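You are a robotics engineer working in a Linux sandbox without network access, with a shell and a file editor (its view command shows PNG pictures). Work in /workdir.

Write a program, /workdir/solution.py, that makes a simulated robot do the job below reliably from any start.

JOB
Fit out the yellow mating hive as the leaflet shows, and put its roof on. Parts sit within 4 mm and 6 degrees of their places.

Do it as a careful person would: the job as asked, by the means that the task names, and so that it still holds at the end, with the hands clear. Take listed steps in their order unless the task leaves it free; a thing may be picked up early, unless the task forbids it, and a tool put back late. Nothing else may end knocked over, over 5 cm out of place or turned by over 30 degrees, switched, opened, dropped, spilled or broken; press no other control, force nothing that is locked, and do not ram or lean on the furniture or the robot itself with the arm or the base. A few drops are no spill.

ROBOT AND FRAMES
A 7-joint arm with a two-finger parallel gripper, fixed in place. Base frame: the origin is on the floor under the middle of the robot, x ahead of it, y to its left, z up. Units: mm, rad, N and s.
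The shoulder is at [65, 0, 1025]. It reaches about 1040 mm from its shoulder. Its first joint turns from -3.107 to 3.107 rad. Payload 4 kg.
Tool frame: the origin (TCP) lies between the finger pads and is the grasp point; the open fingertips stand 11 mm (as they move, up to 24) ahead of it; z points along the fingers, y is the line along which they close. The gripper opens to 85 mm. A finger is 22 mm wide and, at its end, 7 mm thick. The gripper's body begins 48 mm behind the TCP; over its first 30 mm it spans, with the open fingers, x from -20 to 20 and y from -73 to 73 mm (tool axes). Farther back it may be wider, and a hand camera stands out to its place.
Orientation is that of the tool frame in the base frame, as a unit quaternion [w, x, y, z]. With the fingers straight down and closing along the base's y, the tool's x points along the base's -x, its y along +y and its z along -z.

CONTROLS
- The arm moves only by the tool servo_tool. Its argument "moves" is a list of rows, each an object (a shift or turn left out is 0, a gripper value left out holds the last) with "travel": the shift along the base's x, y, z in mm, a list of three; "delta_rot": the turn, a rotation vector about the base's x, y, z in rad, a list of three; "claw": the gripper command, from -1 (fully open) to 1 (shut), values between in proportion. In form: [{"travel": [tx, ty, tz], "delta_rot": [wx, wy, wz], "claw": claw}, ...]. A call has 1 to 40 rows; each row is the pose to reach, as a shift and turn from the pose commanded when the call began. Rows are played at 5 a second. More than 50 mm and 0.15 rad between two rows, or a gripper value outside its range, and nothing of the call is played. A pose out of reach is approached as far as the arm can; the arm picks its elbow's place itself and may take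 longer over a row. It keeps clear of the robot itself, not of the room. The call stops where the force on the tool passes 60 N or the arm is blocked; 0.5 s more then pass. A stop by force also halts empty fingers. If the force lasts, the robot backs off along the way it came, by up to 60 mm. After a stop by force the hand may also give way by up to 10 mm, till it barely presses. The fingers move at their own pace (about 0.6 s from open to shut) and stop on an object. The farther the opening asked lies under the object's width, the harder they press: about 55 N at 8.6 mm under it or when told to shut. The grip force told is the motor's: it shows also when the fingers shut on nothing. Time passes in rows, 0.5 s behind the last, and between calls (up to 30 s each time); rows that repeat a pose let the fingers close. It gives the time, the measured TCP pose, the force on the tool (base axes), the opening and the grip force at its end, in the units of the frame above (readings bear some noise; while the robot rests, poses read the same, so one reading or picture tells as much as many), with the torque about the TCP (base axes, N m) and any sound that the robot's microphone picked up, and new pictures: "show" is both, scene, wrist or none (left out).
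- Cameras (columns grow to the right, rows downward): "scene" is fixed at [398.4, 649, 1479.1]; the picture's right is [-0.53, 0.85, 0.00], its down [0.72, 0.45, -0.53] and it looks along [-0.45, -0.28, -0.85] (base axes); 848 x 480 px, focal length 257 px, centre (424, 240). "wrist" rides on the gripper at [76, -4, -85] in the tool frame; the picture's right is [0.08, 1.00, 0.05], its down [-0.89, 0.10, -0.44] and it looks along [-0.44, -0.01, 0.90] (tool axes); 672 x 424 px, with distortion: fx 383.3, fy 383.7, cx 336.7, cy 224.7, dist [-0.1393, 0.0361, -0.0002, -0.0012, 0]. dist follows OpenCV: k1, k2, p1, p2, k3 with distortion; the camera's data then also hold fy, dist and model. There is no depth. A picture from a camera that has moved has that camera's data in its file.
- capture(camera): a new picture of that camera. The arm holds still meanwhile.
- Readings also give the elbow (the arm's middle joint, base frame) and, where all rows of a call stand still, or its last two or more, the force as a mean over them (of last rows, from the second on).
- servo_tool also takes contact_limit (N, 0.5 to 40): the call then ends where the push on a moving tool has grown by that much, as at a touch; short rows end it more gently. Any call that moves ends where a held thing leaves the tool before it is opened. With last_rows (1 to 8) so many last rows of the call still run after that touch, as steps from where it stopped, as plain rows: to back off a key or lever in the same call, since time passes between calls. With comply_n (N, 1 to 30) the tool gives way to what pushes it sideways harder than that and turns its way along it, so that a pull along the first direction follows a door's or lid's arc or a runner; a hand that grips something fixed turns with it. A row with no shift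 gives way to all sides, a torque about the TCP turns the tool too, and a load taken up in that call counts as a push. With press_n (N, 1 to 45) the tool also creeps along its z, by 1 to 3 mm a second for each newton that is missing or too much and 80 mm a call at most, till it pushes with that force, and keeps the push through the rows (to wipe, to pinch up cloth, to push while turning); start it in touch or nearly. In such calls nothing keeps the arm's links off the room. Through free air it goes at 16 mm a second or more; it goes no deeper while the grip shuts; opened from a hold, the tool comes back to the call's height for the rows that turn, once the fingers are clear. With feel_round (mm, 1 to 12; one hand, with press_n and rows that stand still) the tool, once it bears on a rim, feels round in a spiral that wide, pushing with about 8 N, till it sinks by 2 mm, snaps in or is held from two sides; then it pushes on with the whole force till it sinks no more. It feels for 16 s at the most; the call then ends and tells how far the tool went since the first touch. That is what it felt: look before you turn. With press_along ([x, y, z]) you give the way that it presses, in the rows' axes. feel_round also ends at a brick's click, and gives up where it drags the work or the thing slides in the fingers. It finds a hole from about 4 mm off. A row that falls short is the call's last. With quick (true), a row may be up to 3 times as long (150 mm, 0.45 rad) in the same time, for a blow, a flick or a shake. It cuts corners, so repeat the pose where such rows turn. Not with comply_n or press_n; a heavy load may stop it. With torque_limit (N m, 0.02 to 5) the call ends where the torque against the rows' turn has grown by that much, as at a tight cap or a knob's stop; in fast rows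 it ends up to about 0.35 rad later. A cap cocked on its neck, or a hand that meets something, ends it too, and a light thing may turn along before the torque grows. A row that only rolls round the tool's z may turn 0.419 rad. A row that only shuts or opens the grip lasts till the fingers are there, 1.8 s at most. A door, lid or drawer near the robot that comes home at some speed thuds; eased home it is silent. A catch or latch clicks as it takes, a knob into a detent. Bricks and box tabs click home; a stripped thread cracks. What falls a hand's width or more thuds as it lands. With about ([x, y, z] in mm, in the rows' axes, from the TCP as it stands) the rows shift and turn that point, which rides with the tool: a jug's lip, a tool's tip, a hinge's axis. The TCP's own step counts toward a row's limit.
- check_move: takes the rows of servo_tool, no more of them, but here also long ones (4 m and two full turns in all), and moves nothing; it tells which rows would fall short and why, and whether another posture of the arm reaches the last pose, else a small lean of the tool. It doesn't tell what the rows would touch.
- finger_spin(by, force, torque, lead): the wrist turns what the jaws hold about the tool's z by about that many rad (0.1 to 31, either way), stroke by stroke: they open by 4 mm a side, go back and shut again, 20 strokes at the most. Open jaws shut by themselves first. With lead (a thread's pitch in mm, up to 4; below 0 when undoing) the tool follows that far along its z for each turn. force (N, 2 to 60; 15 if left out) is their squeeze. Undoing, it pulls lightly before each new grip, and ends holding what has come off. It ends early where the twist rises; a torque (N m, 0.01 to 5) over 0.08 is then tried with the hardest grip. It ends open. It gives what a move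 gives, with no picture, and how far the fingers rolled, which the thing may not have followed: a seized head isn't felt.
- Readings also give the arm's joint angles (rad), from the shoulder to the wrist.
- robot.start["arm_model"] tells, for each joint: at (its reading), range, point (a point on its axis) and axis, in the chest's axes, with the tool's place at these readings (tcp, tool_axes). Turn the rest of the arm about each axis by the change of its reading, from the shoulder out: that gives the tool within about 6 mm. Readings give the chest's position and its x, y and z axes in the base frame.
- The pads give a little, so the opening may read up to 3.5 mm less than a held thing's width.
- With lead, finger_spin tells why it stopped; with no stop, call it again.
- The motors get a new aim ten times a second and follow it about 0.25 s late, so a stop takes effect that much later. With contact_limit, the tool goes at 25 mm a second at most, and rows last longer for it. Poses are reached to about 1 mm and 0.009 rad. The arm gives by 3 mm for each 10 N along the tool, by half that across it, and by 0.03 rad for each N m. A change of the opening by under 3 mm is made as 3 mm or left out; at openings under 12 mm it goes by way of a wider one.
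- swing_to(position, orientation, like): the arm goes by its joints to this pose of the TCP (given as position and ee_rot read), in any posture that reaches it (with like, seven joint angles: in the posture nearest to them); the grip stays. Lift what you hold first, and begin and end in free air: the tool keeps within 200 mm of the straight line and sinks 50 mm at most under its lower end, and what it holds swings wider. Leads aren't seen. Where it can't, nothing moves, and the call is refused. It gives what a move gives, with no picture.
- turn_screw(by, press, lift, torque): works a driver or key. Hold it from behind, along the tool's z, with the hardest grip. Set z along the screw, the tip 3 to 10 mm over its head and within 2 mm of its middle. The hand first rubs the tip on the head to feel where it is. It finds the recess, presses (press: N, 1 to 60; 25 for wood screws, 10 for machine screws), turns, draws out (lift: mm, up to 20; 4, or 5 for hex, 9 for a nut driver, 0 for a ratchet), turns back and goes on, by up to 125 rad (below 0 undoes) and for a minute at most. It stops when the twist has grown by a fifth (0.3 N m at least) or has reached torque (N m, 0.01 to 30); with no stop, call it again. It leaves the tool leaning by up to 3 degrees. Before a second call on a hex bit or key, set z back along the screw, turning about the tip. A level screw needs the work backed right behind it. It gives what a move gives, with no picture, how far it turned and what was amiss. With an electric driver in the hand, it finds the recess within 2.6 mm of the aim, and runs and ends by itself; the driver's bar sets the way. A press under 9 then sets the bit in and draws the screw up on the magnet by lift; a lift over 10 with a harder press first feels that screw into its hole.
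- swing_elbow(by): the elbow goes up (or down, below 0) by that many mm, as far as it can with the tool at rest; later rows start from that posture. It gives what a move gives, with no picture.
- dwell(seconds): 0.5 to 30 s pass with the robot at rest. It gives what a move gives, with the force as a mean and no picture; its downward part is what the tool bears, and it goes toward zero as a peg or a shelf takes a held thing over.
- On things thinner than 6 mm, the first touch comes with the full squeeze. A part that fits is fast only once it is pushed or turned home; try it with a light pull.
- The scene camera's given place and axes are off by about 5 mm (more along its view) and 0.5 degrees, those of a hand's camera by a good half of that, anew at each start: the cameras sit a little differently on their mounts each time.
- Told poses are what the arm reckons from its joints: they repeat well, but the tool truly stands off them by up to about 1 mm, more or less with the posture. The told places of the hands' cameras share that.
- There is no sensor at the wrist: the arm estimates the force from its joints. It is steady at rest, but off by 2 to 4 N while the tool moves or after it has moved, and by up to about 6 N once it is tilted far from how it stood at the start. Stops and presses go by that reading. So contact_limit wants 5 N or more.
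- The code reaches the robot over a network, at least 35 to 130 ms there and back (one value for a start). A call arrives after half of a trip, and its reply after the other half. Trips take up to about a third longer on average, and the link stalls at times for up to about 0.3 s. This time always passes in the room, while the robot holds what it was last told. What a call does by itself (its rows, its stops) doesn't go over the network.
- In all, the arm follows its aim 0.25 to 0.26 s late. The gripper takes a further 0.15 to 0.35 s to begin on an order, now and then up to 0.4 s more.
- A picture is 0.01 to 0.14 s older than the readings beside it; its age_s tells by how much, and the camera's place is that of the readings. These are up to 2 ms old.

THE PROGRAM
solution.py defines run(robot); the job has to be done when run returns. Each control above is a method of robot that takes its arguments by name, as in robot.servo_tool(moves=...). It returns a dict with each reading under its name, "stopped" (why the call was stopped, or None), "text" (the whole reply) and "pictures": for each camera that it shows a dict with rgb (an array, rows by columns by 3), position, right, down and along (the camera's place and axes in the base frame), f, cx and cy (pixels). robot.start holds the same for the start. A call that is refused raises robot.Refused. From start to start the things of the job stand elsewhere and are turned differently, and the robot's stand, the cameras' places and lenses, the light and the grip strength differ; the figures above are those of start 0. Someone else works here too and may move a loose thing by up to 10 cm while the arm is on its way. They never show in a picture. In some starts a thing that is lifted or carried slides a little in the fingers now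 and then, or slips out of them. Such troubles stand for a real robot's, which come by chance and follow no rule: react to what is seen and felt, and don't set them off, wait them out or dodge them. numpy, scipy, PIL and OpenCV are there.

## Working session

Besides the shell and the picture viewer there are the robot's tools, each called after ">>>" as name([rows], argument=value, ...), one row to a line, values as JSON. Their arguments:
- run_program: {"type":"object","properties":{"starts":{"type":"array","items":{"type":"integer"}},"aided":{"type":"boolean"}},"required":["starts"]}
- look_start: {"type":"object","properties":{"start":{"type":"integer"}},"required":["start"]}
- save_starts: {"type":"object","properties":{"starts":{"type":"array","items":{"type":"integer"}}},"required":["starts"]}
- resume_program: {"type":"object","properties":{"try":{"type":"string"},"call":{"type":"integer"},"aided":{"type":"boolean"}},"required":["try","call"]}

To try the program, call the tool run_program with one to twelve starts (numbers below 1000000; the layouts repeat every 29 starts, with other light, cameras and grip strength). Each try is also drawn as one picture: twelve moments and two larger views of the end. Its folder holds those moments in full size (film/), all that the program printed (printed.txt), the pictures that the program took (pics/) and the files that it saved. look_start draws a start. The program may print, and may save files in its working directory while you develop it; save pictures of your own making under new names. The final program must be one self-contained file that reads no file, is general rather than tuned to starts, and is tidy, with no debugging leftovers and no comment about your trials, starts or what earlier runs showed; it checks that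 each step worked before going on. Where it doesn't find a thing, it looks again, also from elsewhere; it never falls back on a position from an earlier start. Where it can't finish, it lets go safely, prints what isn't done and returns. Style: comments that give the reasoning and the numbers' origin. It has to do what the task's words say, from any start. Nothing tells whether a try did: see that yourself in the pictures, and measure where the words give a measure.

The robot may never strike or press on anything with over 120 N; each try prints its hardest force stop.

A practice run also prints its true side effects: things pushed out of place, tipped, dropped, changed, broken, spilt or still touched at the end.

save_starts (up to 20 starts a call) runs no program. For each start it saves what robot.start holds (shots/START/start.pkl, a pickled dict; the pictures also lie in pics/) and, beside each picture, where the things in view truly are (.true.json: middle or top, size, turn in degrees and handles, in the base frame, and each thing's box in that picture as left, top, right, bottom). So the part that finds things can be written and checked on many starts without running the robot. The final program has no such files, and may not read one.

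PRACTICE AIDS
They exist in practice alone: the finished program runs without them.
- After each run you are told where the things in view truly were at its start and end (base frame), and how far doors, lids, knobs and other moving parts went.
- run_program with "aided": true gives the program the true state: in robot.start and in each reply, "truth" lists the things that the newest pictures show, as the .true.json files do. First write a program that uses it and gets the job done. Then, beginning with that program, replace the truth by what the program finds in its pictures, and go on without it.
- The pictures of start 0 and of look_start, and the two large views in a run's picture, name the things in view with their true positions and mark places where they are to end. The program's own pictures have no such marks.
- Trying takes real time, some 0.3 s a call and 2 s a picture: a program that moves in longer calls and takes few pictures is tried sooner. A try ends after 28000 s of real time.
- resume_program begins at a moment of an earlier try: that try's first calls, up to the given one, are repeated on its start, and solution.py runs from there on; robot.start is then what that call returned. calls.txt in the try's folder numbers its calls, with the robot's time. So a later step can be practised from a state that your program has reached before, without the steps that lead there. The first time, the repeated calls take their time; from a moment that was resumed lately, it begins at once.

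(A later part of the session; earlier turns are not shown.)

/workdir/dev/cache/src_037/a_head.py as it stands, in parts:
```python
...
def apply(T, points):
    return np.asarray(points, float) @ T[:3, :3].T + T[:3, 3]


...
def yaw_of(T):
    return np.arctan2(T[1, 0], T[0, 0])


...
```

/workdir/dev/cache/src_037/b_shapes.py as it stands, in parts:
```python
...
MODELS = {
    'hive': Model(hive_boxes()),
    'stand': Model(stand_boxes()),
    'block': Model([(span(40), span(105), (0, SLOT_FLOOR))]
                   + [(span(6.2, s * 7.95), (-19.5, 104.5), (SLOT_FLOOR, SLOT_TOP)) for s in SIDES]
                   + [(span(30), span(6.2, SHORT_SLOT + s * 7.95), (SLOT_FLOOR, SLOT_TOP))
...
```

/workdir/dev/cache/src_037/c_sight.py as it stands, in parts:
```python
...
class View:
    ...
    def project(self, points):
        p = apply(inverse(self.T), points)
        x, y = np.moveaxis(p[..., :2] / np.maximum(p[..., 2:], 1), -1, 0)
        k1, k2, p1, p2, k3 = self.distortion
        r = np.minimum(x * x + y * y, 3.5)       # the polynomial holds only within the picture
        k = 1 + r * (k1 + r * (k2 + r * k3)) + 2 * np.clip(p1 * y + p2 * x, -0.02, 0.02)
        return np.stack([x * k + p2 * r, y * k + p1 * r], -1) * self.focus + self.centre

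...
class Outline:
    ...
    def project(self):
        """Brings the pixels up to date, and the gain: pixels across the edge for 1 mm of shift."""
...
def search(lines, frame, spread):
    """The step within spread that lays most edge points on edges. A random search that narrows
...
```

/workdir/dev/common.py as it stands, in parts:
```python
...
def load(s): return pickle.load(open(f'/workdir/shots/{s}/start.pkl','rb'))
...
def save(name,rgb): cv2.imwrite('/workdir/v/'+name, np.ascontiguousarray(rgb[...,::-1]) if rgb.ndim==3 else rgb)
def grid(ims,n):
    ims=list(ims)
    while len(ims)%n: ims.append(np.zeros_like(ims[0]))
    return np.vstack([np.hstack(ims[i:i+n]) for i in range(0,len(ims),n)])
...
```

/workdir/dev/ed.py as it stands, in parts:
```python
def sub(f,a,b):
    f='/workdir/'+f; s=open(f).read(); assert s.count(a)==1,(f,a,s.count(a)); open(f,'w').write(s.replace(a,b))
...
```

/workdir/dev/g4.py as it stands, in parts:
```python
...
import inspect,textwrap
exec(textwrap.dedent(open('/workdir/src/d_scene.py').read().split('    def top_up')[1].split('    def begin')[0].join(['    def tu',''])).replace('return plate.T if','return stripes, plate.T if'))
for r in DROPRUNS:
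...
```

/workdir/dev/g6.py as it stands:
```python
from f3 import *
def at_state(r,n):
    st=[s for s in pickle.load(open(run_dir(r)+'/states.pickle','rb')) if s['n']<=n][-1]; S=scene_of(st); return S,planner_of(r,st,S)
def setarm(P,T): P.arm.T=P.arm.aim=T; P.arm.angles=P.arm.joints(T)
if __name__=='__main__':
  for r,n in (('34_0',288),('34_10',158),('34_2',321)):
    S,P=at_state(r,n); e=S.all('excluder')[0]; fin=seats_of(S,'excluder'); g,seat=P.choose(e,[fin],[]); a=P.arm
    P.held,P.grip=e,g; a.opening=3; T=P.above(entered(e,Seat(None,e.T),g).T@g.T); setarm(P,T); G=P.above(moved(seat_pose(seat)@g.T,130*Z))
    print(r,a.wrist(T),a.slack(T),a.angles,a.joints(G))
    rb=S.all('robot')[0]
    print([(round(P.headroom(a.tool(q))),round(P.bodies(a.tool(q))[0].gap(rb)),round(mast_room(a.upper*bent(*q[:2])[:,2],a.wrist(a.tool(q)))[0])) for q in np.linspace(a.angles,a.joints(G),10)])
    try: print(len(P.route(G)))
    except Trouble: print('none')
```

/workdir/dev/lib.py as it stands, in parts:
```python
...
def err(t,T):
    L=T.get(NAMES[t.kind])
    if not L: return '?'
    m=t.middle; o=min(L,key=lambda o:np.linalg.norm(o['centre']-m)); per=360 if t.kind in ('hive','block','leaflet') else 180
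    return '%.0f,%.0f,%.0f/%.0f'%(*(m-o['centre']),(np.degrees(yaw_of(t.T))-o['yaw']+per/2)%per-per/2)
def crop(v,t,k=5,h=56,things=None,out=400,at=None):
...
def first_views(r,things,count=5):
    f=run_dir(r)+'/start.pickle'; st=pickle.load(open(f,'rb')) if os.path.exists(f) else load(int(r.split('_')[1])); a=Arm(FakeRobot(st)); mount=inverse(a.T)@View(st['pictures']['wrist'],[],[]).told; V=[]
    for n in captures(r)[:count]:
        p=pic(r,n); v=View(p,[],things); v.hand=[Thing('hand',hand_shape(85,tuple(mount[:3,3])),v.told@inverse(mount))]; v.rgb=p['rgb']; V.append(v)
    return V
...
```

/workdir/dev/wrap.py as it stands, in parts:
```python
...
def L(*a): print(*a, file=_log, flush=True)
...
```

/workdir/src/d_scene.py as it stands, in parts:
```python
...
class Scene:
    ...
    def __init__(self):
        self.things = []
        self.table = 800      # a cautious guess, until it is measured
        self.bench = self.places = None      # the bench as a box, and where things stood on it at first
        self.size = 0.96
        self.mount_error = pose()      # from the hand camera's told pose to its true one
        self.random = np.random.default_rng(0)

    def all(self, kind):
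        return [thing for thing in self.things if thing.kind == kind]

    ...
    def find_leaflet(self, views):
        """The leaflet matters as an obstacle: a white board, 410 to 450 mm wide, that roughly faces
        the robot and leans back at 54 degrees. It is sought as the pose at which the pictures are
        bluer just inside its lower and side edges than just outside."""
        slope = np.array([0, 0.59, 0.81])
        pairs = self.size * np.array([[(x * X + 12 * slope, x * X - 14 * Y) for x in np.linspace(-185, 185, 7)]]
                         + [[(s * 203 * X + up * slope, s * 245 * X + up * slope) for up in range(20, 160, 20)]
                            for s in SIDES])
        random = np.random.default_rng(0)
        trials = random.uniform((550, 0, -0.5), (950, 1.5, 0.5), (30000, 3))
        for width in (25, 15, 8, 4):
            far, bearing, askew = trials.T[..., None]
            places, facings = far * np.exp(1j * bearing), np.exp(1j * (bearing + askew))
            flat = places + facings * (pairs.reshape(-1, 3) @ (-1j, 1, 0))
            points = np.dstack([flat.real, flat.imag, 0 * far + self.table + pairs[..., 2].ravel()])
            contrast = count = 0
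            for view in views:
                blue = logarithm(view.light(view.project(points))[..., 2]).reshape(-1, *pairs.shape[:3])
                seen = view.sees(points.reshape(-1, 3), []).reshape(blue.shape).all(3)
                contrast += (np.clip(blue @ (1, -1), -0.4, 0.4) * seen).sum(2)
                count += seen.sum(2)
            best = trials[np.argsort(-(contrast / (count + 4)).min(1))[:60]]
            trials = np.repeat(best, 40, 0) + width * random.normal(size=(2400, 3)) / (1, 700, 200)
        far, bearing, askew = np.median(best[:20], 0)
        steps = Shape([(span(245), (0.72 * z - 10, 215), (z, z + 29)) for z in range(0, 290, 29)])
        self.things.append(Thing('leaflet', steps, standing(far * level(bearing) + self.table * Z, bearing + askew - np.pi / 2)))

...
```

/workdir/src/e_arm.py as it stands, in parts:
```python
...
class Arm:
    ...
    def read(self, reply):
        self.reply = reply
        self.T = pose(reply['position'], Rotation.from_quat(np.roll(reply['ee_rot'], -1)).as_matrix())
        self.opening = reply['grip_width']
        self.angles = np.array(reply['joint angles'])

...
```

>>> run_program(starts=[93,94,95,96,97,98,99,100,101,102,103,104], aided=true)

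```text
start 93: the program ran to its end; ended at 843 s after 386 calls; force stops 0; side effects: none; picture: runs/038_start93/film.png
truly, at the start (base frame, mm): hive body middle [372.0, 601.0, 804.0], turned 118.0 degrees; wax frame middle [154.0, 552.0, 811.0], turned 115.0 degrees; wax frame middle [176.0, 504.0, 811.0], turned 115.0 degrees; wax frame middle [198.0, 456.0, 811.0], turned 115.0 degrees; queen excluder middle [98.0, 813.0, 800.0], turned -42.0 degrees; entrance slide middle [261.0, 752.0, 751.0], turned -122.0 degrees; fondant feeder middle [605.0, 74.0, 792.0], turned 180.0 degrees; crown board middle [445.0, 204.0, 757.0], turned -50.0 degrees; hive roof middle [568.0, 415.0, 773.0], turned -135.0 degrees; frame stand middle [176.0, 504.0, 798.0], turned -65.0 degrees
truly, at the end (base frame, mm): hive body middle [373.0, 600.0, 804.0], turned 118.0 degrees; hive roof middle [360.0, 592.0, 872.0], turned 118.0 degrees; frame stand middle [176.0, 504.0, 798.0], turned -65.0 degrees; mating hive leaflet middle [637.0, 689.0, 885.0], turned -47.0 degrees
Looking again, as the feeder does not show where it was expected.
The hive is fitted out and has its roof on.

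start 94: the program ran to its end; ended at 862 s after 408 calls; force stops 0; side effects: none; picture: runs/038_start94/film.png
truly, at the start (base frame, mm): hive body middle [519.0, 289.0, 795.0], turned 162.0 degrees; wax frame middle [294.0, 546.0, 802.0], turned 118.0 degrees; wax frame middle [319.0, 499.0, 802.0], turned 118.0 degrees; wax frame middle [344.0, 452.0, 802.0], turned 118.0 degrees; queen excluder middle [253.0, 630.0, 791.0], turned -54.0 degrees; entrance slide middle [172.0, 667.0, 742.0], turned 101.0 degrees; fondant feeder middle [641.0, -163.0, 783.0], turned -148.0 degrees; crown board middle [499.0, 33.0, 748.0], turned -67.0 degrees; hive roof middle [801.0, 65.0, 764.0], turned -1.0 degrees; frame stand middle [319.0, 499.0, 789.0], turned -62.0 degrees; mating hive leaflet middle [729.0, 501.0, 870.0], turned -58.0 degrees
truly, at the end (base frame, mm): hive body middle [520.0, 289.0, 795.0], turned 162.0 degrees; entrance slide middle [576.0, 337.0, 789.0], turned 162.0 degrees; hive roof middle [516.0, 275.0, 862.0], turned -18.0 degrees; mating hive leaflet middle [729.0, 501.0, 870.0], turned -58.0 degrees
Looking again, as the part has slipped out of the fingers.
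Looking again, as the roof does not show where it was expected.
The hive is fitted out and has its roof on.

start 95: the program ran to its end; ended at 906 s after 415 calls; force stops 0; side effects: none; picture: runs/038_start95/film.png
truly, at the start (base frame, mm): hive body middle [489.0, 439.0, 800.0], turned 151.0 degrees; wax frame middle [254.0, 615.0, 807.0], turned 123.0 degrees; wax frame middle [282.0, 571.0, 807.0], turned 123.0 degrees; wax frame middle [310.0, 528.0, 807.0], turned 123.0 degrees; queen excluder middle [290.0, 742.0, 797.0], turned -64.0 degrees; entrance slide middle [151.0, 773.0, 749.0], turned -142.0 degrees; fondant feeder middle [733.0, -30.0, 789.0], turned -109.0 degrees; crown board middle [526.0, 99.0, 754.0], turned -58.0 degrees; hive roof middle [672.0, 214.0, 770.0], turned -73.0 degrees
truly, at the end (base frame, mm): hive body middle [492.0, 437.0, 800.0], turned 150.0 degrees; hive roof middle [484.0, 423.0, 866.0], turned 150.0 degrees; frame stand middle [282.0, 571.0, 794.0], turned -57.0 degrees
Looking again, as the part has slipped out of the fingers.
The hive is fitted out and has its roof on.

start 96: the program ran to its end; ended at 841 s after 417 calls; force stops 0; side effects: none; picture: runs/038_start96/film.png
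truly, at the start (base frame, mm): hive body middle [532.0, 378.0, 803.0], turned -130.0 degrees; wax frame middle [288.0, 506.0, 811.0], turned 142.0 degrees; wax frame middle [328.0, 475.0, 811.0], turned 142.0 degrees; wax frame middle [369.0, 443.0, 811.0], turned 142.0 degrees; queen excluder middle [247.0, 669.0, 800.0], turned -48.0 degrees; entrance slide middle [328.0, 781.0, 752.0], turned 108.0 degrees; fondant feeder middle [722.0, -55.0, 792.0], turned -79.0 degrees; crown board middle [587.0, 142.0, 758.0], turned -67.0 degrees; hive roof middle [795.0, 155.0, 774.0], turned -53.0 degrees; frame stand middle [328.0, 475.0, 798.0], turned -38.0 degrees
truly, at the end (base frame, mm): hive body middle [532.0, 378.0, 803.0], turned -130.0 degrees; wax frame middle [289.0, 505.0, 811.0], turned 142.0 degrees; wax frame middle [329.0, 474.0, 811.0], turned 142.0 degrees; wax frame middle [370.0, 443.0, 811.0], turned 142.0 degrees; queen excluder middle [526.0, 349.0, 804.0], turned -130.0 degrees; entrance slide middle [328.0, 781.0, 752.0], turned 108.0 degrees; fondant feeder middle [502.0, 321.0, 802.0], turned 49.0 degrees; crown board middle [587.0, 142.0, 758.0], turned -67.0 degrees; hive roof middle [795.0, 155.0, 774.0], turned -53.0 degrees; frame stand middle [329.0, 475.0, 798.0], turned -38.0 degrees; slotted block middle [216.0, 644.0, 762.0], turned -49.0 degrees
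Looking again, as the arm has no free way there.
Looking again, as the arm has no free way there.
Looking again, as the arm has no free way there.
Looking again, as the arm has no free way there.
Looking again, as the arm has no free way there.
Looking again, as the arm has no free way there.
Looking again, as the arm has no free way there.
Looking again, as the arm has no free way there.
Looking again, as the arm has no free way there.
Not done, as the arm has no free way there. Still to be fitted: frame, frame, frame, slide, crown board, roof.

start 97: the program ran to its end; ended at 750 s after 351 calls; force stops 0; side effects: none; picture: runs/038_start97/film.png
truly, at the start (base frame, mm): hive body middle [439.0, 344.0, 792.0], turned -58.0 degrees; wax frame middle [175.0, 434.0, 800.0], turned 119.0 degrees; wax frame middle [200.0, 388.0, 800.0], turned 119.0 degrees; wax frame middle [226.0, 341.0, 800.0], turned 119.0 degrees; queen excluder middle [162.0, 724.0, 788.0], turned -29.0 degrees; entrance slide middle [100.0, 575.0, 741.0], turned -11.0 degrees; fondant feeder middle [517.0, -176.0, 780.0], turned -106.0 degrees; crown board middle [475.0, 37.0, 745.0], turned -60.0 degrees; hive roof middle [711.0, 135.0, 761.0], turned 117.0 degrees; mating hive leaflet middle [650.0, 568.0, 879.0], turned -59.0 degrees; frame stand middle [200.0, 388.0, 786.0], turned -61.0 degrees
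truly, at the end (base frame, mm): hive body middle [439.0, 344.0, 792.0], turned -58.0 degrees; entrance slide middle [364.0, 343.0, 786.0], turned -58.0 degrees; hive roof middle [451.0, 351.0, 860.0], turned 122.0 degrees; frame stand middle [200.0, 388.0, 786.0], turned -61.0 degrees; mating hive leaflet middle [650.0, 568.0, 879.0], turned -59.0 degrees; slotted block middle [159.0, 687.0, 749.0], turned -31.0 degrees
Looking again, as the part has slipped out of the fingers.
The hive is fitted out and has its roof on.

start 98: the program ran to its end; ended at 732 s after 333 calls; force stops 0; side effects: none; picture: runs/038_start98/film.png
truly, at the start (base frame, mm): hive body middle [418.0, 238.0, 793.0], turned -58.0 degrees; wax frame middle [336.0, 535.0, 801.0], turned 149.0 degrees; wax frame middle [380.0, 508.0, 801.0], turned 149.0 degrees; wax frame middle [424.0, 481.0, 801.0], turned 149.0 degrees; queen excluder middle [255.0, 618.0, 790.0], turned -35.0 degrees; entrance slide middle [196.0, 712.0, 742.0], turned 164.0 degrees; fondant feeder middle [767.0, -41.0, 782.0], turned 108.0 degrees; crown board middle [636.0, 76.0, 748.0], turned -33.0 degrees; hive roof middle [598.0, 386.0, 764.0], turned -50.0 degrees; slotted block middle [231.0, 586.0, 752.0], turned -35.0 degrees
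truly, at the end (base frame, mm): hive body middle [418.0, 239.0, 793.0], turned -58.0 degrees; entrance slide middle [345.0, 238.0, 788.0], turned -58.0 degrees; hive roof middle [430.0, 247.0, 859.0], turned -58.0 degrees; frame stand middle [380.0, 508.0, 788.0], turned -31.0 degrees; mating hive leaflet middle [741.0, 533.0, 879.0], turned -52.0 degrees; slotted block middle [231.0, 586.0, 752.0], turned -35.0 degrees
The hive is fitted out and has its roof on.

start 99: the program ran to its end; ended at 651 s after 318 calls; force stops 0; side effects: none; picture: runs/038_start99/film.png
truly, at the start (base frame, mm): hive body middle [536.0, 490.0, 803.0], turned 132.0 degrees; wax frame middle [243.0, 507.0, 810.0], turned 126.0 degrees; wax frame middle [274.0, 465.0, 810.0], turned 126.0 degrees; wax frame middle [305.0, 422.0, 810.0], turned 126.0 degrees; queen excluder middle [242.0, 644.0, 799.0], turned -59.0 degrees; entrance slide middle [174.0, 711.0, 751.0], turned -56.0 degrees; fondant feeder middle [680.0, -66.0, 791.0], turned 6.0 degrees; crown board middle [553.0, 129.0, 756.0], turned -45.0 degrees; hive roof middle [778.0, 200.0, 773.0], turned -142.0 degrees
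truly, at the end (base frame, mm): hive body middle [535.0, 489.0, 803.0], turned 132.0 degrees; entrance slide middle [608.0, 502.0, 797.0], turned 132.0 degrees; hive roof middle [525.0, 480.0, 870.0], turned -48.0 degrees; frame stand middle [274.0, 465.0, 797.0], turned -54.0 degrees; mating hive leaflet middle [793.0, 587.0, 888.0], turned -51.0 degrees; slotted block middle [216.0, 631.0, 761.0], turned -59.0 degrees
The hive is fitted out and has its roof on.

start 100: the program ran to its end; ended at 844 s after 398 calls; force stops 0; side effects: none; picture: runs/038_start100/film.png
truly, at the start (base frame, mm): hive body middle [358.0, 344.0, 795.0], turned 6.0 degrees; wax frame middle [222.0, 592.0, 802.0], turned 119.0 degrees; wax frame middle [248.0, 545.0, 802.0], turned 119.0 degrees; wax frame middle [274.0, 499.0, 802.0], turned 119.0 degrees; queen excluder middle [125.0, 637.0, 791.0], turned -48.0 degrees; entrance slide middle [45.0, 698.0, 742.0], turned 115.0 degrees; fondant feeder middle [647.0, -106.0, 783.0], turned -53.0 degrees; crown board middle [506.0, 74.0, 748.0], turned -53.0 degrees; hive roof middle [728.0, 194.0, 764.0], turned -95.0 degrees; frame stand middle [248.0, 545.0, 789.0], turned -61.0 degrees; slotted block middle [94.0, 610.0, 752.0], turned -48.0 degrees
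truly, at the end (base frame, mm): hive body middle [358.0, 344.0, 795.0], turned 6.0 degrees; hive roof middle [357.0, 357.0, 863.0], turned 6.0 degrees; frame stand middle [248.0, 545.0, 789.0], turned -61.0 degrees; slotted block middle [94.0, 611.0, 752.0], turned -48.0 degrees; mating hive leaflet middle [645.0, 568.0, 862.0], turned -45.0 degrees
Looking again, as the roof does not show where it was expected.
The hive is fitted out and has its roof on.

start 101: the program ran to its end; ended at 796 s after 378 calls; force stops 0; side effects: none; picture: runs/038_start101/film.png
truly, at the start (base frame, mm): hive body middle [345.0, 444.0, 789.0], turned -139.0 degrees; wax frame middle [121.0, 570.0, 797.0], turned 125.0 degrees; wax frame middle [153.0, 526.0, 797.0], turned 125.0 degrees; wax frame middle [184.0, 481.0, 797.0], turned 125.0 degrees; queen excluder middle [139.0, 769.0, 786.0], turned -58.0 degrees; entrance slide middle [240.0, 679.0, 735.0], turned -98.0 degrees; fondant feeder middle [680.0, -22.0, 778.0], turned 79.0 degrees; crown board middle [399.0, 134.0, 741.0], turned -46.0 degrees; hive roof middle [580.0, 228.0, 758.0], turned -48.0 degrees; frame stand middle [153.0, 526.0, 783.0], turned -55.0 degrees
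truly, at the end (base frame, mm): hive body middle [346.0, 444.0, 789.0], turned -139.0 degrees; entrance slide middle [333.0, 520.0, 783.0], turned -139.0 degrees; hive roof middle [357.0, 434.0, 860.0], turned 41.0 degrees; frame stand middle [153.0, 526.0, 783.0], turned -55.0 degrees; mating hive leaflet middle [605.0, 607.0, 860.0], turned -38.0 degrees
The hive is fitted out and has its roof on.

start 102: the program ran to its end; ended at 913 s after 420 calls; force stops 0; side effects: none; picture: runs/038_start102/film.png
truly, at the start (base frame, mm): hive body middle [452.0, 398.0, 785.0], turned -44.0 degrees; wax frame middle [184.0, 462.0, 793.0], turned 136.0 degrees; wax frame middle [220.0, 427.0, 793.0], turned 136.0 degrees; wax frame middle [257.0, 391.0, 793.0], turned 136.0 degrees; queen excluder middle [137.0, 679.0, 782.0], turned -36.0 degrees; entrance slide middle [115.0, 749.0, 737.0], turned -103.0 degrees; fondant feeder middle [714.0, -117.0, 774.0], turned 13.0 degrees; crown board middle [447.0, 57.0, 740.0], turned -36.0 degrees; hive roof middle [643.0, 128.0, 756.0], turned 119.0 degrees; frame stand middle [220.0, 427.0, 780.0], turned -44.0 degrees; slotted block middle [113.0, 648.0, 744.0], turned -36.0 degrees
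truly, at the end (base frame, mm): hive body middle [452.0, 398.0, 785.0], turned -44.0 degrees; entrance slide middle [383.0, 380.0, 779.0], turned -44.0 degrees; hive roof middle [461.0, 409.0, 851.0], turned 136.0 degrees; mating hive leaflet middle [710.0, 460.0, 860.0], turned -49.0 degrees; frame stand middle [220.0, 427.0, 780.0], turned -44.0 degrees
Looking again, as the crown board does not show where it was expected.
Looking again, as the part has slipped out of the fingers.
The hive is fitted out and has its roof on.

start 103: the program ran to its end; ended at 927 s after 415 calls; force stops 0; side effects: none; picture: runs/038_start103/film.png
truly, at the start (base frame, mm): hive body middle [470.0, 468.0, 801.0], turned -37.0 degrees; wax frame middle [205.0, 593.0, 808.0], turned 100.0 degrees; wax frame middle [214.0, 542.0, 808.0], turned 100.0 degrees; wax frame middle [223.0, 491.0, 808.0], turned 100.0 degrees; queen excluder middle [14.0, 620.0, 797.0], turned -41.0 degrees; entrance slide middle [293.0, 420.0, 749.0], turned -47.0 degrees; fondant feeder middle [742.0, 153.0, 789.0], turned 114.0 degrees; crown board middle [512.0, 123.0, 755.0], turned -28.0 degrees; hive roof middle [618.0, 324.0, 771.0], turned -133.0 degrees; frame stand middle [214.0, 542.0, 795.0], turned -80.0 degrees
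truly, at the end (base frame, mm): hive body middle [470.0, 469.0, 801.0], turned -37.0 degrees; hive roof middle [478.0, 480.0, 867.0], turned -37.0 degrees; mating hive leaflet middle [515.0, 697.0, 871.0], turned -41.0 degrees; frame stand middle [214.0, 542.0, 795.0], turned -80.0 degrees
Looking again, as the part has slipped out of the fingers.
Looking again, as the part has slipped out of the fingers.
The hive is fitted out and has its roof on.

start 104: the program ran to its end; ended at 1187 s after 533 calls; force stops 0; side effects: none; picture: runs/038_start104/film.png
truly, at the start (base frame, mm): hive body middle [280.0, 417.0, 801.0], turned 81.0 degrees; wax frame middle [58.0, 604.0, 808.0], turned 152.0 degrees; wax frame middle [103.0, 580.0, 808.0], turned 152.0 degrees; wax frame middle [148.0, 556.0, 808.0], turned 152.0 degrees; queen excluder middle [5.0, 731.0, 797.0], turned -40.0 degrees; entrance slide middle [-202.0, 574.0, 750.0], turned 48.0 degrees; fondant feeder middle [620.0, 141.0, 789.0], turned 61.0 degrees; crown board middle [455.0, 204.0, 756.0], turned -40.0 degrees; hive roof middle [566.0, 336.0, 771.0], turned 148.0 degrees
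truly, at the end (base frame, mm): hive body middle [280.0, 416.0, 801.0], turned 81.0 degrees; wax frame middle [267.0, 419.0, 808.0], turned -99.0 degrees; wax frame middle [261.0, 383.0, 808.0], turned -99.0 degrees; wax frame middle [255.0, 346.0, 808.0], turned -99.0 degrees; queen excluder middle [270.0, 444.0, 801.0], turned -99.0 degrees; entrance slide middle [334.0, 370.0, 795.0], turned 81.0 degrees; fondant feeder middle [276.0, 480.0, 799.0], turned -99.0 degrees; crown board middle [405.0, 356.0, 766.0], turned 64.0 degrees; hive roof middle [568.0, 334.0, 771.0], turned 148.0 degrees; mating hive leaflet middle [405.0, 740.0, 871.0], turned -49.0 degrees; frame stand middle [103.0, 580.0, 795.0], turned -28.0 degrees
Looking again, as the part has slipped out of the fingers.
Looking again, as the part has slipped out of the fingers.
Looking again, as no grip on the crown board is in reach.
Looking again, as no grip on the crown board is in reach.
Looking again, as no grip on the crown board is in reach.
Looking again, as no grip on the crown board is in reach.
Looking again, as no grip on the crown board is in reach.
Looking again, as no grip on the crown board is in reach.
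Looking again, as no grip on the crown board is in reach.
Looking again, as no grip on the crown board is in reach.
Not done, as no grip on the crown board is in reach. Still to be fitted: crown board, roof.
```

```bash
cd /workdir && sh dev/lg.sh 038 | sed 's/END real.*//; s/\(!!the arm has no free way there!! \)\{2,\}/NOWAY /' | cut -c1-620; grep -n "TROUBLE" -B8 runs/038_start96/log.txt | cut -c1-150 | head -24; grep -n "TROUBLE the part" -B14 runs/038_start104/log.txt | cut -c1-150 | tail -16
```

```text
== 100 |ex >h 1 |fe >h 1 |fr >h 5 |fr >h 0 |fr >h -0 |sl >N 0 >b 0 >h -1 |cr >h -0 |ro >h !!fit67 roof r.take 0.79(299) 0.76(307) 0.32(182) ERR 0.7,-0.4,0.3/0.1!! >h -1 
== 101 |ex >h hold(-5,-0,-5|4) 1 |fe >h 0 |fr >h 6 |fr >h -1 |fr >h -1 |sl >b hold(-3,-0,-6|0) 22 22 22 22 22 22 1 >h -1 |cr >h -0 |ro >h hold(0,-0,-7|-0) 0 
== 102 |ex >h -0 |fe >h -0 |fr >h 5 |fr >h hold(-1,-0,-3|0) 2 |fr >h -1 |sl >N -0 >b 0 >h -0 |cr >h !!fit60 crown board r.take 0.87(212) 0.80(215) 0.11(169) ERR 50.2,-37.8,-0.1/-0.3!! update(crown board False 0.11 moved 0) hunt0( o87 T0 e0 T0) >h hold(0,-0,-7|0) 0 |ro >h !!SLIP!! hunt1(.18 o2 T0 e1 T0) >h -0 
== 103 |ex >h !!SLIP!! hunt0(.06 o1 T1 e1 T1) >h -0 |fe >h hold(-0,0,-5|-0) -0 |fr >h 3 |fr >h -0 |fr >h !!SLIP!! hunt1(.09 o56 T8 e1 T8) >h -0 |sl >b 21 0 >h -0 |cr >h -0 |ro >h hold(-0,0,-5|-0) -0 
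== 104 update(frame True 0.76 moved 980) |ex >h 0 |fe >h hold(-0,0,-3|-0) 1 |fr >h 5 |fr >h 0 |fr >h hold(-1,0,-3|-0) 18 1 |sl >b !!SLIP!! hunt0(.00 o0 T35 e161 T76) hunt1(.17 o132 T76 e2 T76) hunt2(.16 o1 T76 e3 T76) >b hold(-6,0,-5|-2) 21 21 1 >h hold(1,0,0|-2) hold(-0,0,0|2) -0 |cr >h !!SLIP!! hunt3( o89 T166 e2 T166 roof) !!no grip on the crown board is in reach!! !!no grip on the crown board is in reach!! hunt4( o1 T166 e2 T166 roof) !!no grip on the crown board is in reach!! !!no grip on the crown board is in reach!! !!no grip on the crown board is in reach!! !!no grip on the crown board is in reach!! hunt5
== 93 |ex >h 0 |fe >h !!fit9 feeder r.take 0.72(263) 0.83(248) 0.15(279) ERR -65.0,-15.1,-0.1/0.8!! update(feeder True 0.76 moved 77) >h hold(3,-0,-5|-2) -0 |fr >h 5 |fr >h -0 |fr >h -0 |sl >N(36+52) 1 >b 0 >h -1 |cr >h -0 |ro >h -1 
== 94 |ex >h -0 |fe >h 1 |fr >h 4 |fr >h -0 |fr >h -1 |sl >b !!SLIP!! hunt0(.17 o62 T74 e2 T76) >b 0 >h 31 32 -2 |cr >h -0 |ro >h !!fit72 roof r.take 0.75(368) 0.76(355) 0.05(187) ERR 61.5,10.3,0.9/0.3!! update(roof True 0.67 moved 63) >h -1 
== 95 |ex >h 1 |fe >h !!SLIP!! hunt0(.19 o23 T0 e1 T0) >h hold(0,0,-6|0) 0 |fr >h 4 |fr >h 0 |fr >h 1 |sl >N 1 >b 21 21 0 >h -0 |cr >h hold(0,-0,-7|0) 1 |ro >h -0 
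== 96 |ex >h -0 |fe >h 0 |fr >h(94+9) !!the arm has no free way there!! 0 >h(95+9) !!the arm has no free way there!! 0 >h(96+6) !!the arm has no free way there!! 0 >h(87+10) !!the arm has no free way there!! 0 >h(86+11) !!the arm has no free way there!! 0 >h(84+10) !!the arm has no free way there!! -0 >h(89+6) !!the arm has no free way there!! -0 >h(89+2) !!the arm has no free way there!! -0 >h(89+3) !!the arm has no free way there!! -0 hunt0(.06 o2 T0 e1 T0) >h(94+8) !!the arm has no free way there!! -0 
== 97 update(excluder True 0.28 moved 1051) |ex >h 0 |fe >h 0 |fr >h !!SLIP!! hunt0(.05 o1 T0 e1 T0) >h 5 |fr >h -0 |fr >h -0 |sl >b -0 >h -1 |cr >h -0 |ro >h hold(1,0,-7|1) 1 
== 98 |ex >h 0 |fe >h 0 |fr >h 5 |fr >h -0 |fr >h -0 |sl >N 0 >b -0 >h 0 |cr >h 0 |ro >h -0 
== 99 |ex >h 1 |fe >h -0 |fr >h 4 |fr >h -0 |fr >h -0 |sl >b 1 >h(98+43) hold(-1,0,-1|2) hold(1,-0,1|-2) -0 |cr >h -0 |ro >h -1 
123-   #94 t223 swun [ 350.  419.  912.] e [-0.1  0.4  0.3] [ 2.1  0.4  2.6] F [-0.4, 1.0, 1.0] w 45.2
124-  fit17 frame r.take [89, 91, 95] 0.72(239) 0.73(238) 0.79(110) [0.0 0.0 -0.0 | -0.0 0.0 -0.0] ERR 0.5,-0.6,-0.2/-0.3 tilt 0
125-   #96 t225 play [ 352.  420.  898.] e [ 0.  -0.4  0.1] [ 3.1 -0.8  1. ] F [-1.5, 0.5, 1.7] w 45.2
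126-   #97 t228 play [ 357.  427.  867.] e [ 0.2  0.  -0.2] [ 3.1 -0.8  1. ] F [-0.6, 1.4, 0.3] w 45.2
127-   #98 t230 grip [ 357.  427.  868.] e [ 0.2  0.   0.2] [ 3.1 -0.8  1. ] F [-0.7, 1.4, 0.4] w 20.5
128-   #99 t234 play [ 357.  426.  968.] e [-0.1 -0.3  0.7] [ 2.   0.9  2.9] F [-1.1, 0.6, -1.2] w 20.5
129-PUT cpu 47
130-   #100 t236 play [ 357.  426.  979.] e [-0.1 -0.4  0.3] [ 2.   0.9  2.9] F [-0.7, 0.9, -0.3] w 20.5
131:TROUBLE the arm has no free way there
--
160-   #127 t284 swun [ 311.  449.  911.] e [ 0.6 -0.7 -0.5] [-4.   1.5  2.1] F [-2.1, 0.6, -0.8] w 37.0
161-  fit19 frame r.take [123, 125, 128] 0.74(238) 0.75(238) 0.81(110) [0.0 0.0 0.0 | -0.0 0.0 0.0] ERR 1.1,-0.7,0.2/-0.3 tilt 0
162-   #129 t286 play [ 313.  452.  899.] e [ 0.8 -0.6  0.1] [-4.9 -0.7 -0.1] F [-1.0, 1.2, 1.2] w 37.0
163-   #130 t289 play [ 317.  458.  868.] e [ 0.5 -0.5  0.3] [-4.9 -0.7 -0.1] F [-1.7, 1.7, 0.9] w 37.0
164-   #131 t290 grip [ 317.  458.  868.] e [ 0.5 -0.5  0.3] [-4.9 -0.7 -0.1] F [-1.6, 1.7, 0.9] w 20.5
165-   #132 t295 play [ 317.  458.  968.] e [ 0.1 -1.   0.1] [-4.2  1.8  2. ] F [-1.3, 0.1, -1.2] w 20.5
166-PUT cpu 51
167-   #133 t296 play [ 317.  458.  979.] e [ 0.2 -0.6 -0.3] [-4.2  1.8  2. ] F [0.0, -0.1, 0.0] w 20.5
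168:TROUBLE the arm has no free way there
--
197-   #160 t343 swun [ 270.  481.  911.] e [-0.1 -0.9 -0.2] [ 1.4 -2.1 -1.1] F [-1.1, 1.5, 0.3] w 45.2
198-  fit21 frame r.take [156, 158, 161] 0.69(242) 0.71(237) 0.80(110) [-0.0 0.0 0.0 | -0.0 0.0 -0.0] ERR 0.9,0.3,0.2/-0.3 tilt 0
199-   #162 t345 play [ 272.  484.  899.] e [ 0.3 -0.5  0.4] [ 0.5  0.3  1.1] F [-0.5, 0.5, 1.3] w 45.2
200-   #163 t348 play [ 277.  490.  868.] e [ 0.5 -0.7  0.2] [ 1.4 -1.5  1. ] F [-0.9, 0.9, 1.0] w 45.2
--
428-PUT cpu 131
429-   #350 t831 play [ 454.  204.  909.] e [-0.2 -0.   0.3] [ 1.  -3.1  2.1] F [-0.8, 0.3, -1.5] w 16.4
430-   #351 t833 swun [ 381.  266.  923.] e [-0.5 -0.1 -0.3] [-1.   1.2 -2.4] F [-1.5, 1.8, 0.1] w 16.4
431-   #352 t834 swun [ 308.  329.  938.] e [-0.3  0.3 -0.4] [-1.   4.4  0. ] F [-1.9, 0.6, -0.1] w 16.4
432-   #353 t836 swun [ 235.  392.  954.] e [ 0.2  0.2  0.2] [ 0.8  4.2  2.8] F [-2.3, -0.9, -0.7] w 16.4
433-   #354 t837 swun [ 161.  455.  968.] e [-0.1 -0.1 -0.6] [ 0.6  2.9 -1.8] F [-1.8, -0.1, 1.0] w 16.4
434-   #355 t838 swun [  88.  518.  983.] e [-0.   0.6  0.3] [ 0.9 -1.3 -2.2] F [-1.9, 0.2, -0.2] w 16.4
435-   #357 t840 swun [ 196.  502.  982.] e [ 0.6 -0.3 -0.6] [-1.6  0.4 -1.4] F [-2.3, 0.3, -0.4] w 16.4
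436-   #358 t842 swun [ 301.  486.  983.] e [-0.   0.2  0.1] [ 2.3  2.7 -0.6] F [-2.5, 0.3, 0.4] w 16.4
437-   #359 t843 swun [ 408.  469.  983.] e [ 0.5  0.4 -0.3] [-4.5 -0.6 -4.3] F [-2.1, 0.0, -0.1] w 16.4
438-   #360 t844 swun [ 513.  451.  983.] e [ 0.5 -0.2  0.2] [ 2.7  2.8  3.5] F [-1.1, 0.4, 1.1] w 16.4
439-  fit68 hive r.put [356, 361] 0.60(317) 0.56(393) [-0.3 -0.4 0.2 | -0.1 -0.0 -0.1] ERR -1.2,0.4,-0.1/-0.0 tilt 0
440-   #362 t847 swun [ 432.  439.  959.] e [ 0.2  0.1 -0.1] [-1.  -1.4  4.2] F [-0.1, 1.0, 0.3] w 16.4
441-   #363 t849 swun [ 352.  430.  936.] e [ 3.8  0.6  1.1] [ 2.3 -5.6 -0.7] F [-1.7, 0.1, 0.8] w 0.0 stopped: the held thing left the tool
442:TROUBLE the part has slipped out of the fingers
```

```bash
cd /workdir/dev && cat g5.py; python g5.py 38_104
```

```text
from lib import *
import sys
ims=[]
for r in sys.argv[1:]:
  for i in range(len(seeks(r))):
    f,S,t,V=load_seek(r,i); m=np.array(f['truth'][0]['centre']) if len(f['truth'])==1 else t.middle
    v=max(V,key=lambda v:unit(v.T[:3,3]-m)[2]+v.sees(m[None],v.hand+[u for u in S.things if u is not t])[0]); c=v.project(m).astype(int); im=cv2.copyMakeBorder(gam(v.rgb),*[170]*4,0); c=np.clip(c,0,[671,423]); ims.append(lab(cv2.resize(im[c[1]:c[1]+340,c[0]:c[0]+340],(240,240),interpolation=cv2.INTER_AREA),r+' %d'%i))
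save('a.png',grid(ims,min(len(ims),7)))
```

View /workdir/v/a.png

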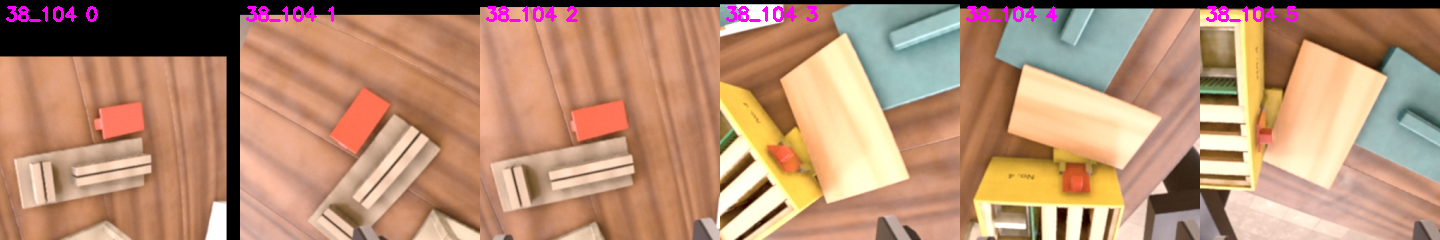

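```bash
cd /workdir && grep -h "   leaflet" runs/03[578]_start*/log.txt | sed 's/.*\] //; s/ tilt.*//' | tr '\n' ';'; echo; grep "   leaflet" runs/038_start96/log.txt; cd dev; cat > h7.py <<'E'
from g6 import *
S,P=at_state('38_96',95); V=first_views('38_96',S.things); L=S.all('leaflet')[0]; ims=[]
slope=np.array([0,.59,.81])
for v in V[:3]:
    v.T=v.told@S.mount_error; im=gam(v.rgb).copy()
    pts=apply(L.T,S.size*np.array([-224*X+160*slope,-224*X,224*X,224*X+160*slope]))
    cv2.polylines(im,[np.int32(v.project(pts))],False,(255,0,255),1); ims.append(cv2.resize(im,None,fx=.7,fy=.7,interpolation=cv2.INTER_AREA))
save('a.png',grid(ims,3))
E
python h7.py
```

```text
-51 ERR 13.7,10.4,21.7/1.4;-59 ERR -5.9,-1.5,2.4/-0.4;-38 ERR 11.2,7.9,16.7/0.3;-49 ERR 16.1,12.4,16.7/-0.3;-40 ERR 12.2,3.0,19.7/1.2;-49 ERR 6.1,9.1,20.9/0.2;-42 ERR 11.6,-4.0,14.6/3.5;-93 ERR 20.0,-7.3,18.0/1.5;-39 ERR -2.9,9.0,14.8/4.1;-51 ERR 6.4,2.9,4.0/3.2;-57 ERR 9.0,6.7,17.2/-1.6;-48 ERR 1.3,-4.2,6.2/-1.0;-42 ERR 12.2,-4.7,14.7/2.6;-36 ERR 7.1,8.6,22.5/2.9;-45 ERR -5.3,-0.8,4.0/0.0;-52 ERR -2.7,1.6,13.2/0.1;-52 ERR 21.7,20.7,12.9/7.8;-55 ERR 2.7,-16.5,8.5/-0.5;-52 ERR 15.2,9.6,21.8/0.3;-59 ERR 5.4,-0.8,4.8/2.5;-33 ERR 4.7,3.8,13.6/-0.4;-36 ERR 4.0,1.7,13.2/-0.2;-72 ERR 16.4,1.2,11.8/0.0;-42 ERR -2.4,-9.8,4.7/0.1;-46 ERR 14.0,12.5,21.5/-1.0;-38 ERR 3.2,4.9,16.9/-0.0;-50 ERR 15.2,2.0,16.2/-0.9;-40 ERR 5.5,4.1,19.9/1.4;-50 ERR 9.6,1.9,20.5/-1.0;-46 ERR 3.5,15.7,7.1/1.4;-60 ERR 0.1,12.7,14.7/-1.7;-60 ERR 6.1,7.3,22.2/1.0;-48 ERR -14.3,-314.3,1.7/4.0;-58 ERR -5.9,-0.8,1.5/0.9;-53 ERR -0.3,1.7,5.5/-0.7;-52 ERR -2.6,-4.6,4.3/-0.8;
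   leaflet [ 758.7  239.7  894.7] -48 ERR -14.3,-314.3,1.7/4.0 tilt 0 
```

View /workdir/v/a.png

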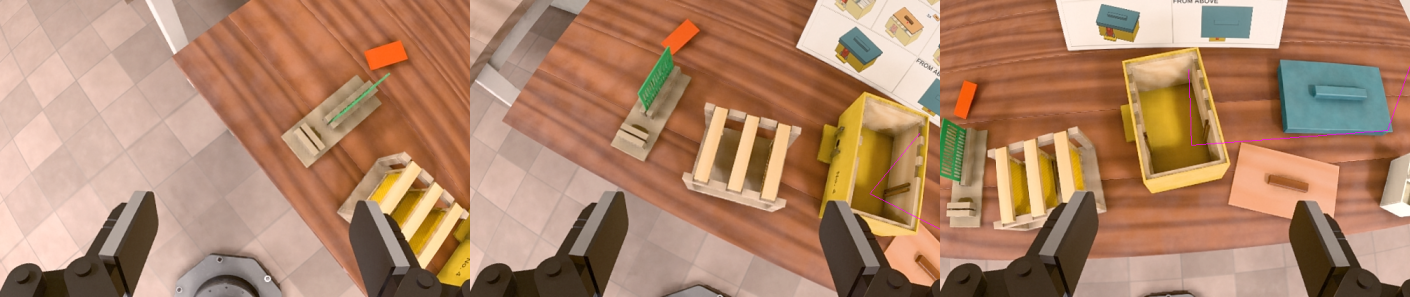

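```bash
cd /workdir/dev && export OMP_NUM_THREADS=1 && python - <<'E'
from ed import *
sub('src/d_scene.py','''            best = trials[np.argsort(-(contrast / (count + 4)).min(1))[:60]]
''','''            others = (occupied - places) / facings
            crowded = ((abs(others.real - 105) < 90) & (abs(others.imag) < 200)).any(1)
            best = trials[np.argsort(crowded - (contrast / (count + 4)).min(1))[:60]]
''')
sub('src/d_scene.py','''        random = np.random.default_rng(0)
        trials = random.uniform((550, 0, -0.5), (950, 1.5, 0.5), (30000, 3))
''','''        occupied = np.vstack([apply(thing.T, thing.shape.points[::20]) for thing in self.things if thing.found]) @ (1, 1j, 0)
        trials = self.random.uniform((550, 0, -0.5), (950, 1.5, 0.5), (30000, 3))
''')
sub('src/d_scene.py','''width * random.normal(size=(2400, 3))''','''width * self.random.normal(size=(2400, 3))''')
E
cat > h8.py <<'E'
from g6 import *
import re
for d in sorted(glob.glob('/workdir/runs/03[4578]_start*'))[int(sys.argv[1])::2]:
    r=d.split('/')[-1][1:].replace('start',''); S,P=at_state(r,40); L=S.all('leaflet')[0]
    m=re.search(r'leaflet \[.*ERR (\S+)/(\S+)',open(d+'/log.txt').read())
    if not m: continue
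    true=L.middle-eval(m[1]); yaw=np.degrees(yaw_of(L.T))-float(m[2])
    S.things[:]=[t for t in S.things if t.kind in MODELS]; V=first_views(r,S.things)
    for v in V: v.T=v.told@S.mount_error
    s=S.find_leaflet(V); L=S.all('leaflet')[0]; print(r,'%.0f/%.0f'%(np.linalg.norm((L.middle-true)[:2]),np.degrees(yaw_of(L.T))-yaw),s or '',end='; ')
E
(python h8.py 0 > /tmp/o0 2>&1 &  python h8.py 1 > /tmp/o1 2>&1; wait); cat /tmp/o0 /tmp/o1
```

```text
34_0 17/1 ; 34_10 8/-0 ; 34_3 6/1 ; 34_6 12/1 ; 34_8 12/-2 ; 35_58 18/1 ; 35_72 5/-0 ; 35_74 9/1 ; 35_76 12/3 ; 35_78 13/4 ; 35_80 14/-0 ; 37_76 13/3 ; 37_83 8/0 ; 37_85 29/8 ; 37_87 18/0 ; 37_89 8/1 ; 37_91 15/0 ; 38_100 11/0 ; 38_102 15/-1 ; 38_104 6/-0 ; 38_94 13/-1 ; 38_96 77/-8 ; 38_98 7/-0 ; 34_1 11/2 ; 34_2 9/2 ; 34_5 13/0 ; 34_7 12/-1 ; 34_9 80/-21 ; 35_68 8/-0 ; 35_73 18/-1 ; 35_75 10/-0 ; 35_77 21/1 ; 35_79 3/4 ; 35_81 8/-0 ; 37_82 9/2 ; 37_84 5/-0 ; 37_86 17/-0 ; 37_88 1/3 ; 37_90 10/0 ; 37_92 10/1 ; 38_101 6/-0 ; 38_103 9/1 ; 38_93 4/-5 ; 38_95 8/1 ; 38_97 7/1 ; 38_99 11/-1 ; 
```

```bash
cd /workdir/dev && export OMP_NUM_THREADS=1 && cat > h7.py <<'E'
from g6 import *
ims=[]
for r in sys.argv[1:]:
  S,P=at_state(r,40); S.things[:]=[t for t in S.things if t.kind in MODELS]; V=first_views(r,S.things)
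  for v in V: v.T=v.told@S.mount_error
  S.find_leaflet(V); L=S.all('leaflet')[0]; slope=np.array([0,.59,.81])
  for v in V[1:4]:
    im=gam(v.rgb).copy(); C=[-224*X+160*slope,-224*X,224*X,224*X+160*slope]
    pts=apply(L.T,S.size*np.vstack([np.linspace(a,b,9) for a,b in zip(C,C[1:])]))
    cv2.polylines(im,[np.int32(v.project(pts))],False,(255,0,255),2); ims.append(cv2.resize(im[:300],None,fx=.7,fy=.7,interpolation=cv2.INTER_AREA))
save('a.png',grid(ims,3))
E
python h7.py 38_96 34_9 37_85
```

```text
(no output)
```

View /workdir/v/a.png

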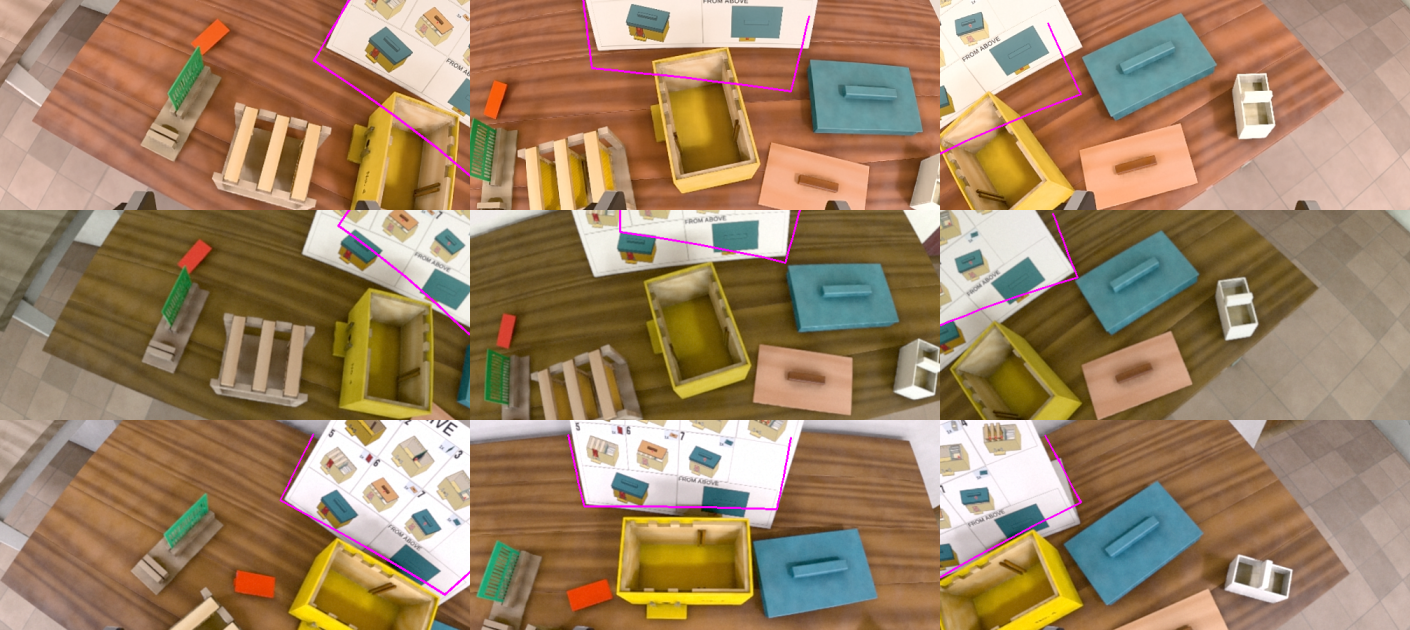

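```bash
cd /workdir/dev && export OMP_NUM_THREADS=1 && python - <<'E'
from lib import *
o={}
for d in sorted(glob.glob('/workdir/runs/03[4578]_start*')):
    for f in pickle.load(open(d+'/fits.pickle','rb')):
        for t in f['truth'] or []:
            if 'leaflet' in t['name']: o[int(d.split('start')[1])%29]=(*np.round(t['size']).astype(int).tolist(),round(float(f['size']),2))
print(sorted(o.values()))
E
sed -n '/def find_leaflet/,/def find_bench/p' ../src/d_scene.py
```

```text
[(389, 178, 246, 0.94), (391, 179, 247, 0.97), (392, 180, 248, 0.93), (392, 180, 248, 0.94), (393, 180, 248, 0.98), (396, 182, 250, 0.94), (403, 185, 255, 0.96), (407, 187, 257, 0.95), (407, 187, 257, 1.0), (409, 187, 258, 0.93), (415, 190, 262, 0.96), (416, 191, 263, 0.94), (416, 191, 263, 0.98), (417, 191, 263, 0.95), (417, 191, 263, 0.99), (418, 192, 264, 0.94), (418, 192, 264, 0.97), (420, 193, 265, 0.99), (435, 200, 275, 0.98), (436, 200, 275, 0.97), (440, 202, 278, 0.93), (443, 203, 280, 0.94), (445, 204, 281, 0.95), (445, 204, 281, 0.98), (446, 204, 282, 0.99), (446, 205, 282, 0.96), (448, 206, 283, 1.0), (453, 208, 286, 0.97), (454, 208, 287, 0.94)]
    def find_leaflet(self, views):
        """The leaflet matters as an obstacle: a white board, 410 to 450 mm wide, that roughly faces
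        the robot and leans back at 54 degrees. It is sought as the pose at which the pictures are
        bluer just inside its lower and side edges than just outside."""
        slope = np.array([0, 0.59, 0.81])
        pairs = self.size * np.array([[(x * X + 12 * slope, x * X - 14 * Y) for x in np.linspace(-185, 185, 7)]]
                         + [[(s * 203 * X + up * slope, s * 245 * X + up * slope) for up in range(20, 160, 20)]
                            for s in SIDES])
        occupied = np.vstack([apply(thing.T, thing.shape.points[::20]) for thing in self.things if thing.found]) @ (1, 1j, 0)
        trials = self.random.uniform((550, 0, -0.5), (950, 1.5, 0.5), (30000, 3))
        for width in (25, 15, 8, 4):
            far, bearing, askew = trials.T[..., None]
            places, facings = far * np.exp(1j * bearing), np.exp(1j * (bearing + askew))
            flat = places + facings * (pairs.reshape(-1, 3) @ (-1j, 1, 0))
            points = np.dstack([flat.real, flat.imag, 0 * far + self.table + pairs[..., 2].ravel()])
            contrast = count = 0
            for view in views:
                blue = logarithm(view.light(view.project(points))[..., 2]).reshape(-1, *pairs.shape[:3])
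                seen = view.sees(points.reshape(-1, 3), []).reshape(blue.shape).all(3)
                contrast += (np.clip(blue @ (1, -1), -0.4, 0.4) * seen).sum(2)
                count += seen.sum(2)
            others = (occupied - places) / facings
            crowded = ((abs(others.real - 105) < 90) & (abs(others.imag) < 200)).any(1)
            best = trials[np.argsort(crowded - (contrast / (count + 4)).min(1))[:60]]
            trials = np.repeat(best, 40, 0) + width * self.random.normal(size=(2400, 3)) / (1, 700, 200)
        far, bearing, askew = np.median(best[:20], 0)
        steps = Shape([(span(245), (0.72 * z - 10, 215), (z, z + 29)) for z in range(0, 290, 29)])
        self.things.append(Thing('leaflet', steps, standing(far * level(bearing) + self.table * Z, bearing + askew - np.pi / 2)))

    def find_bench(self, views):
```

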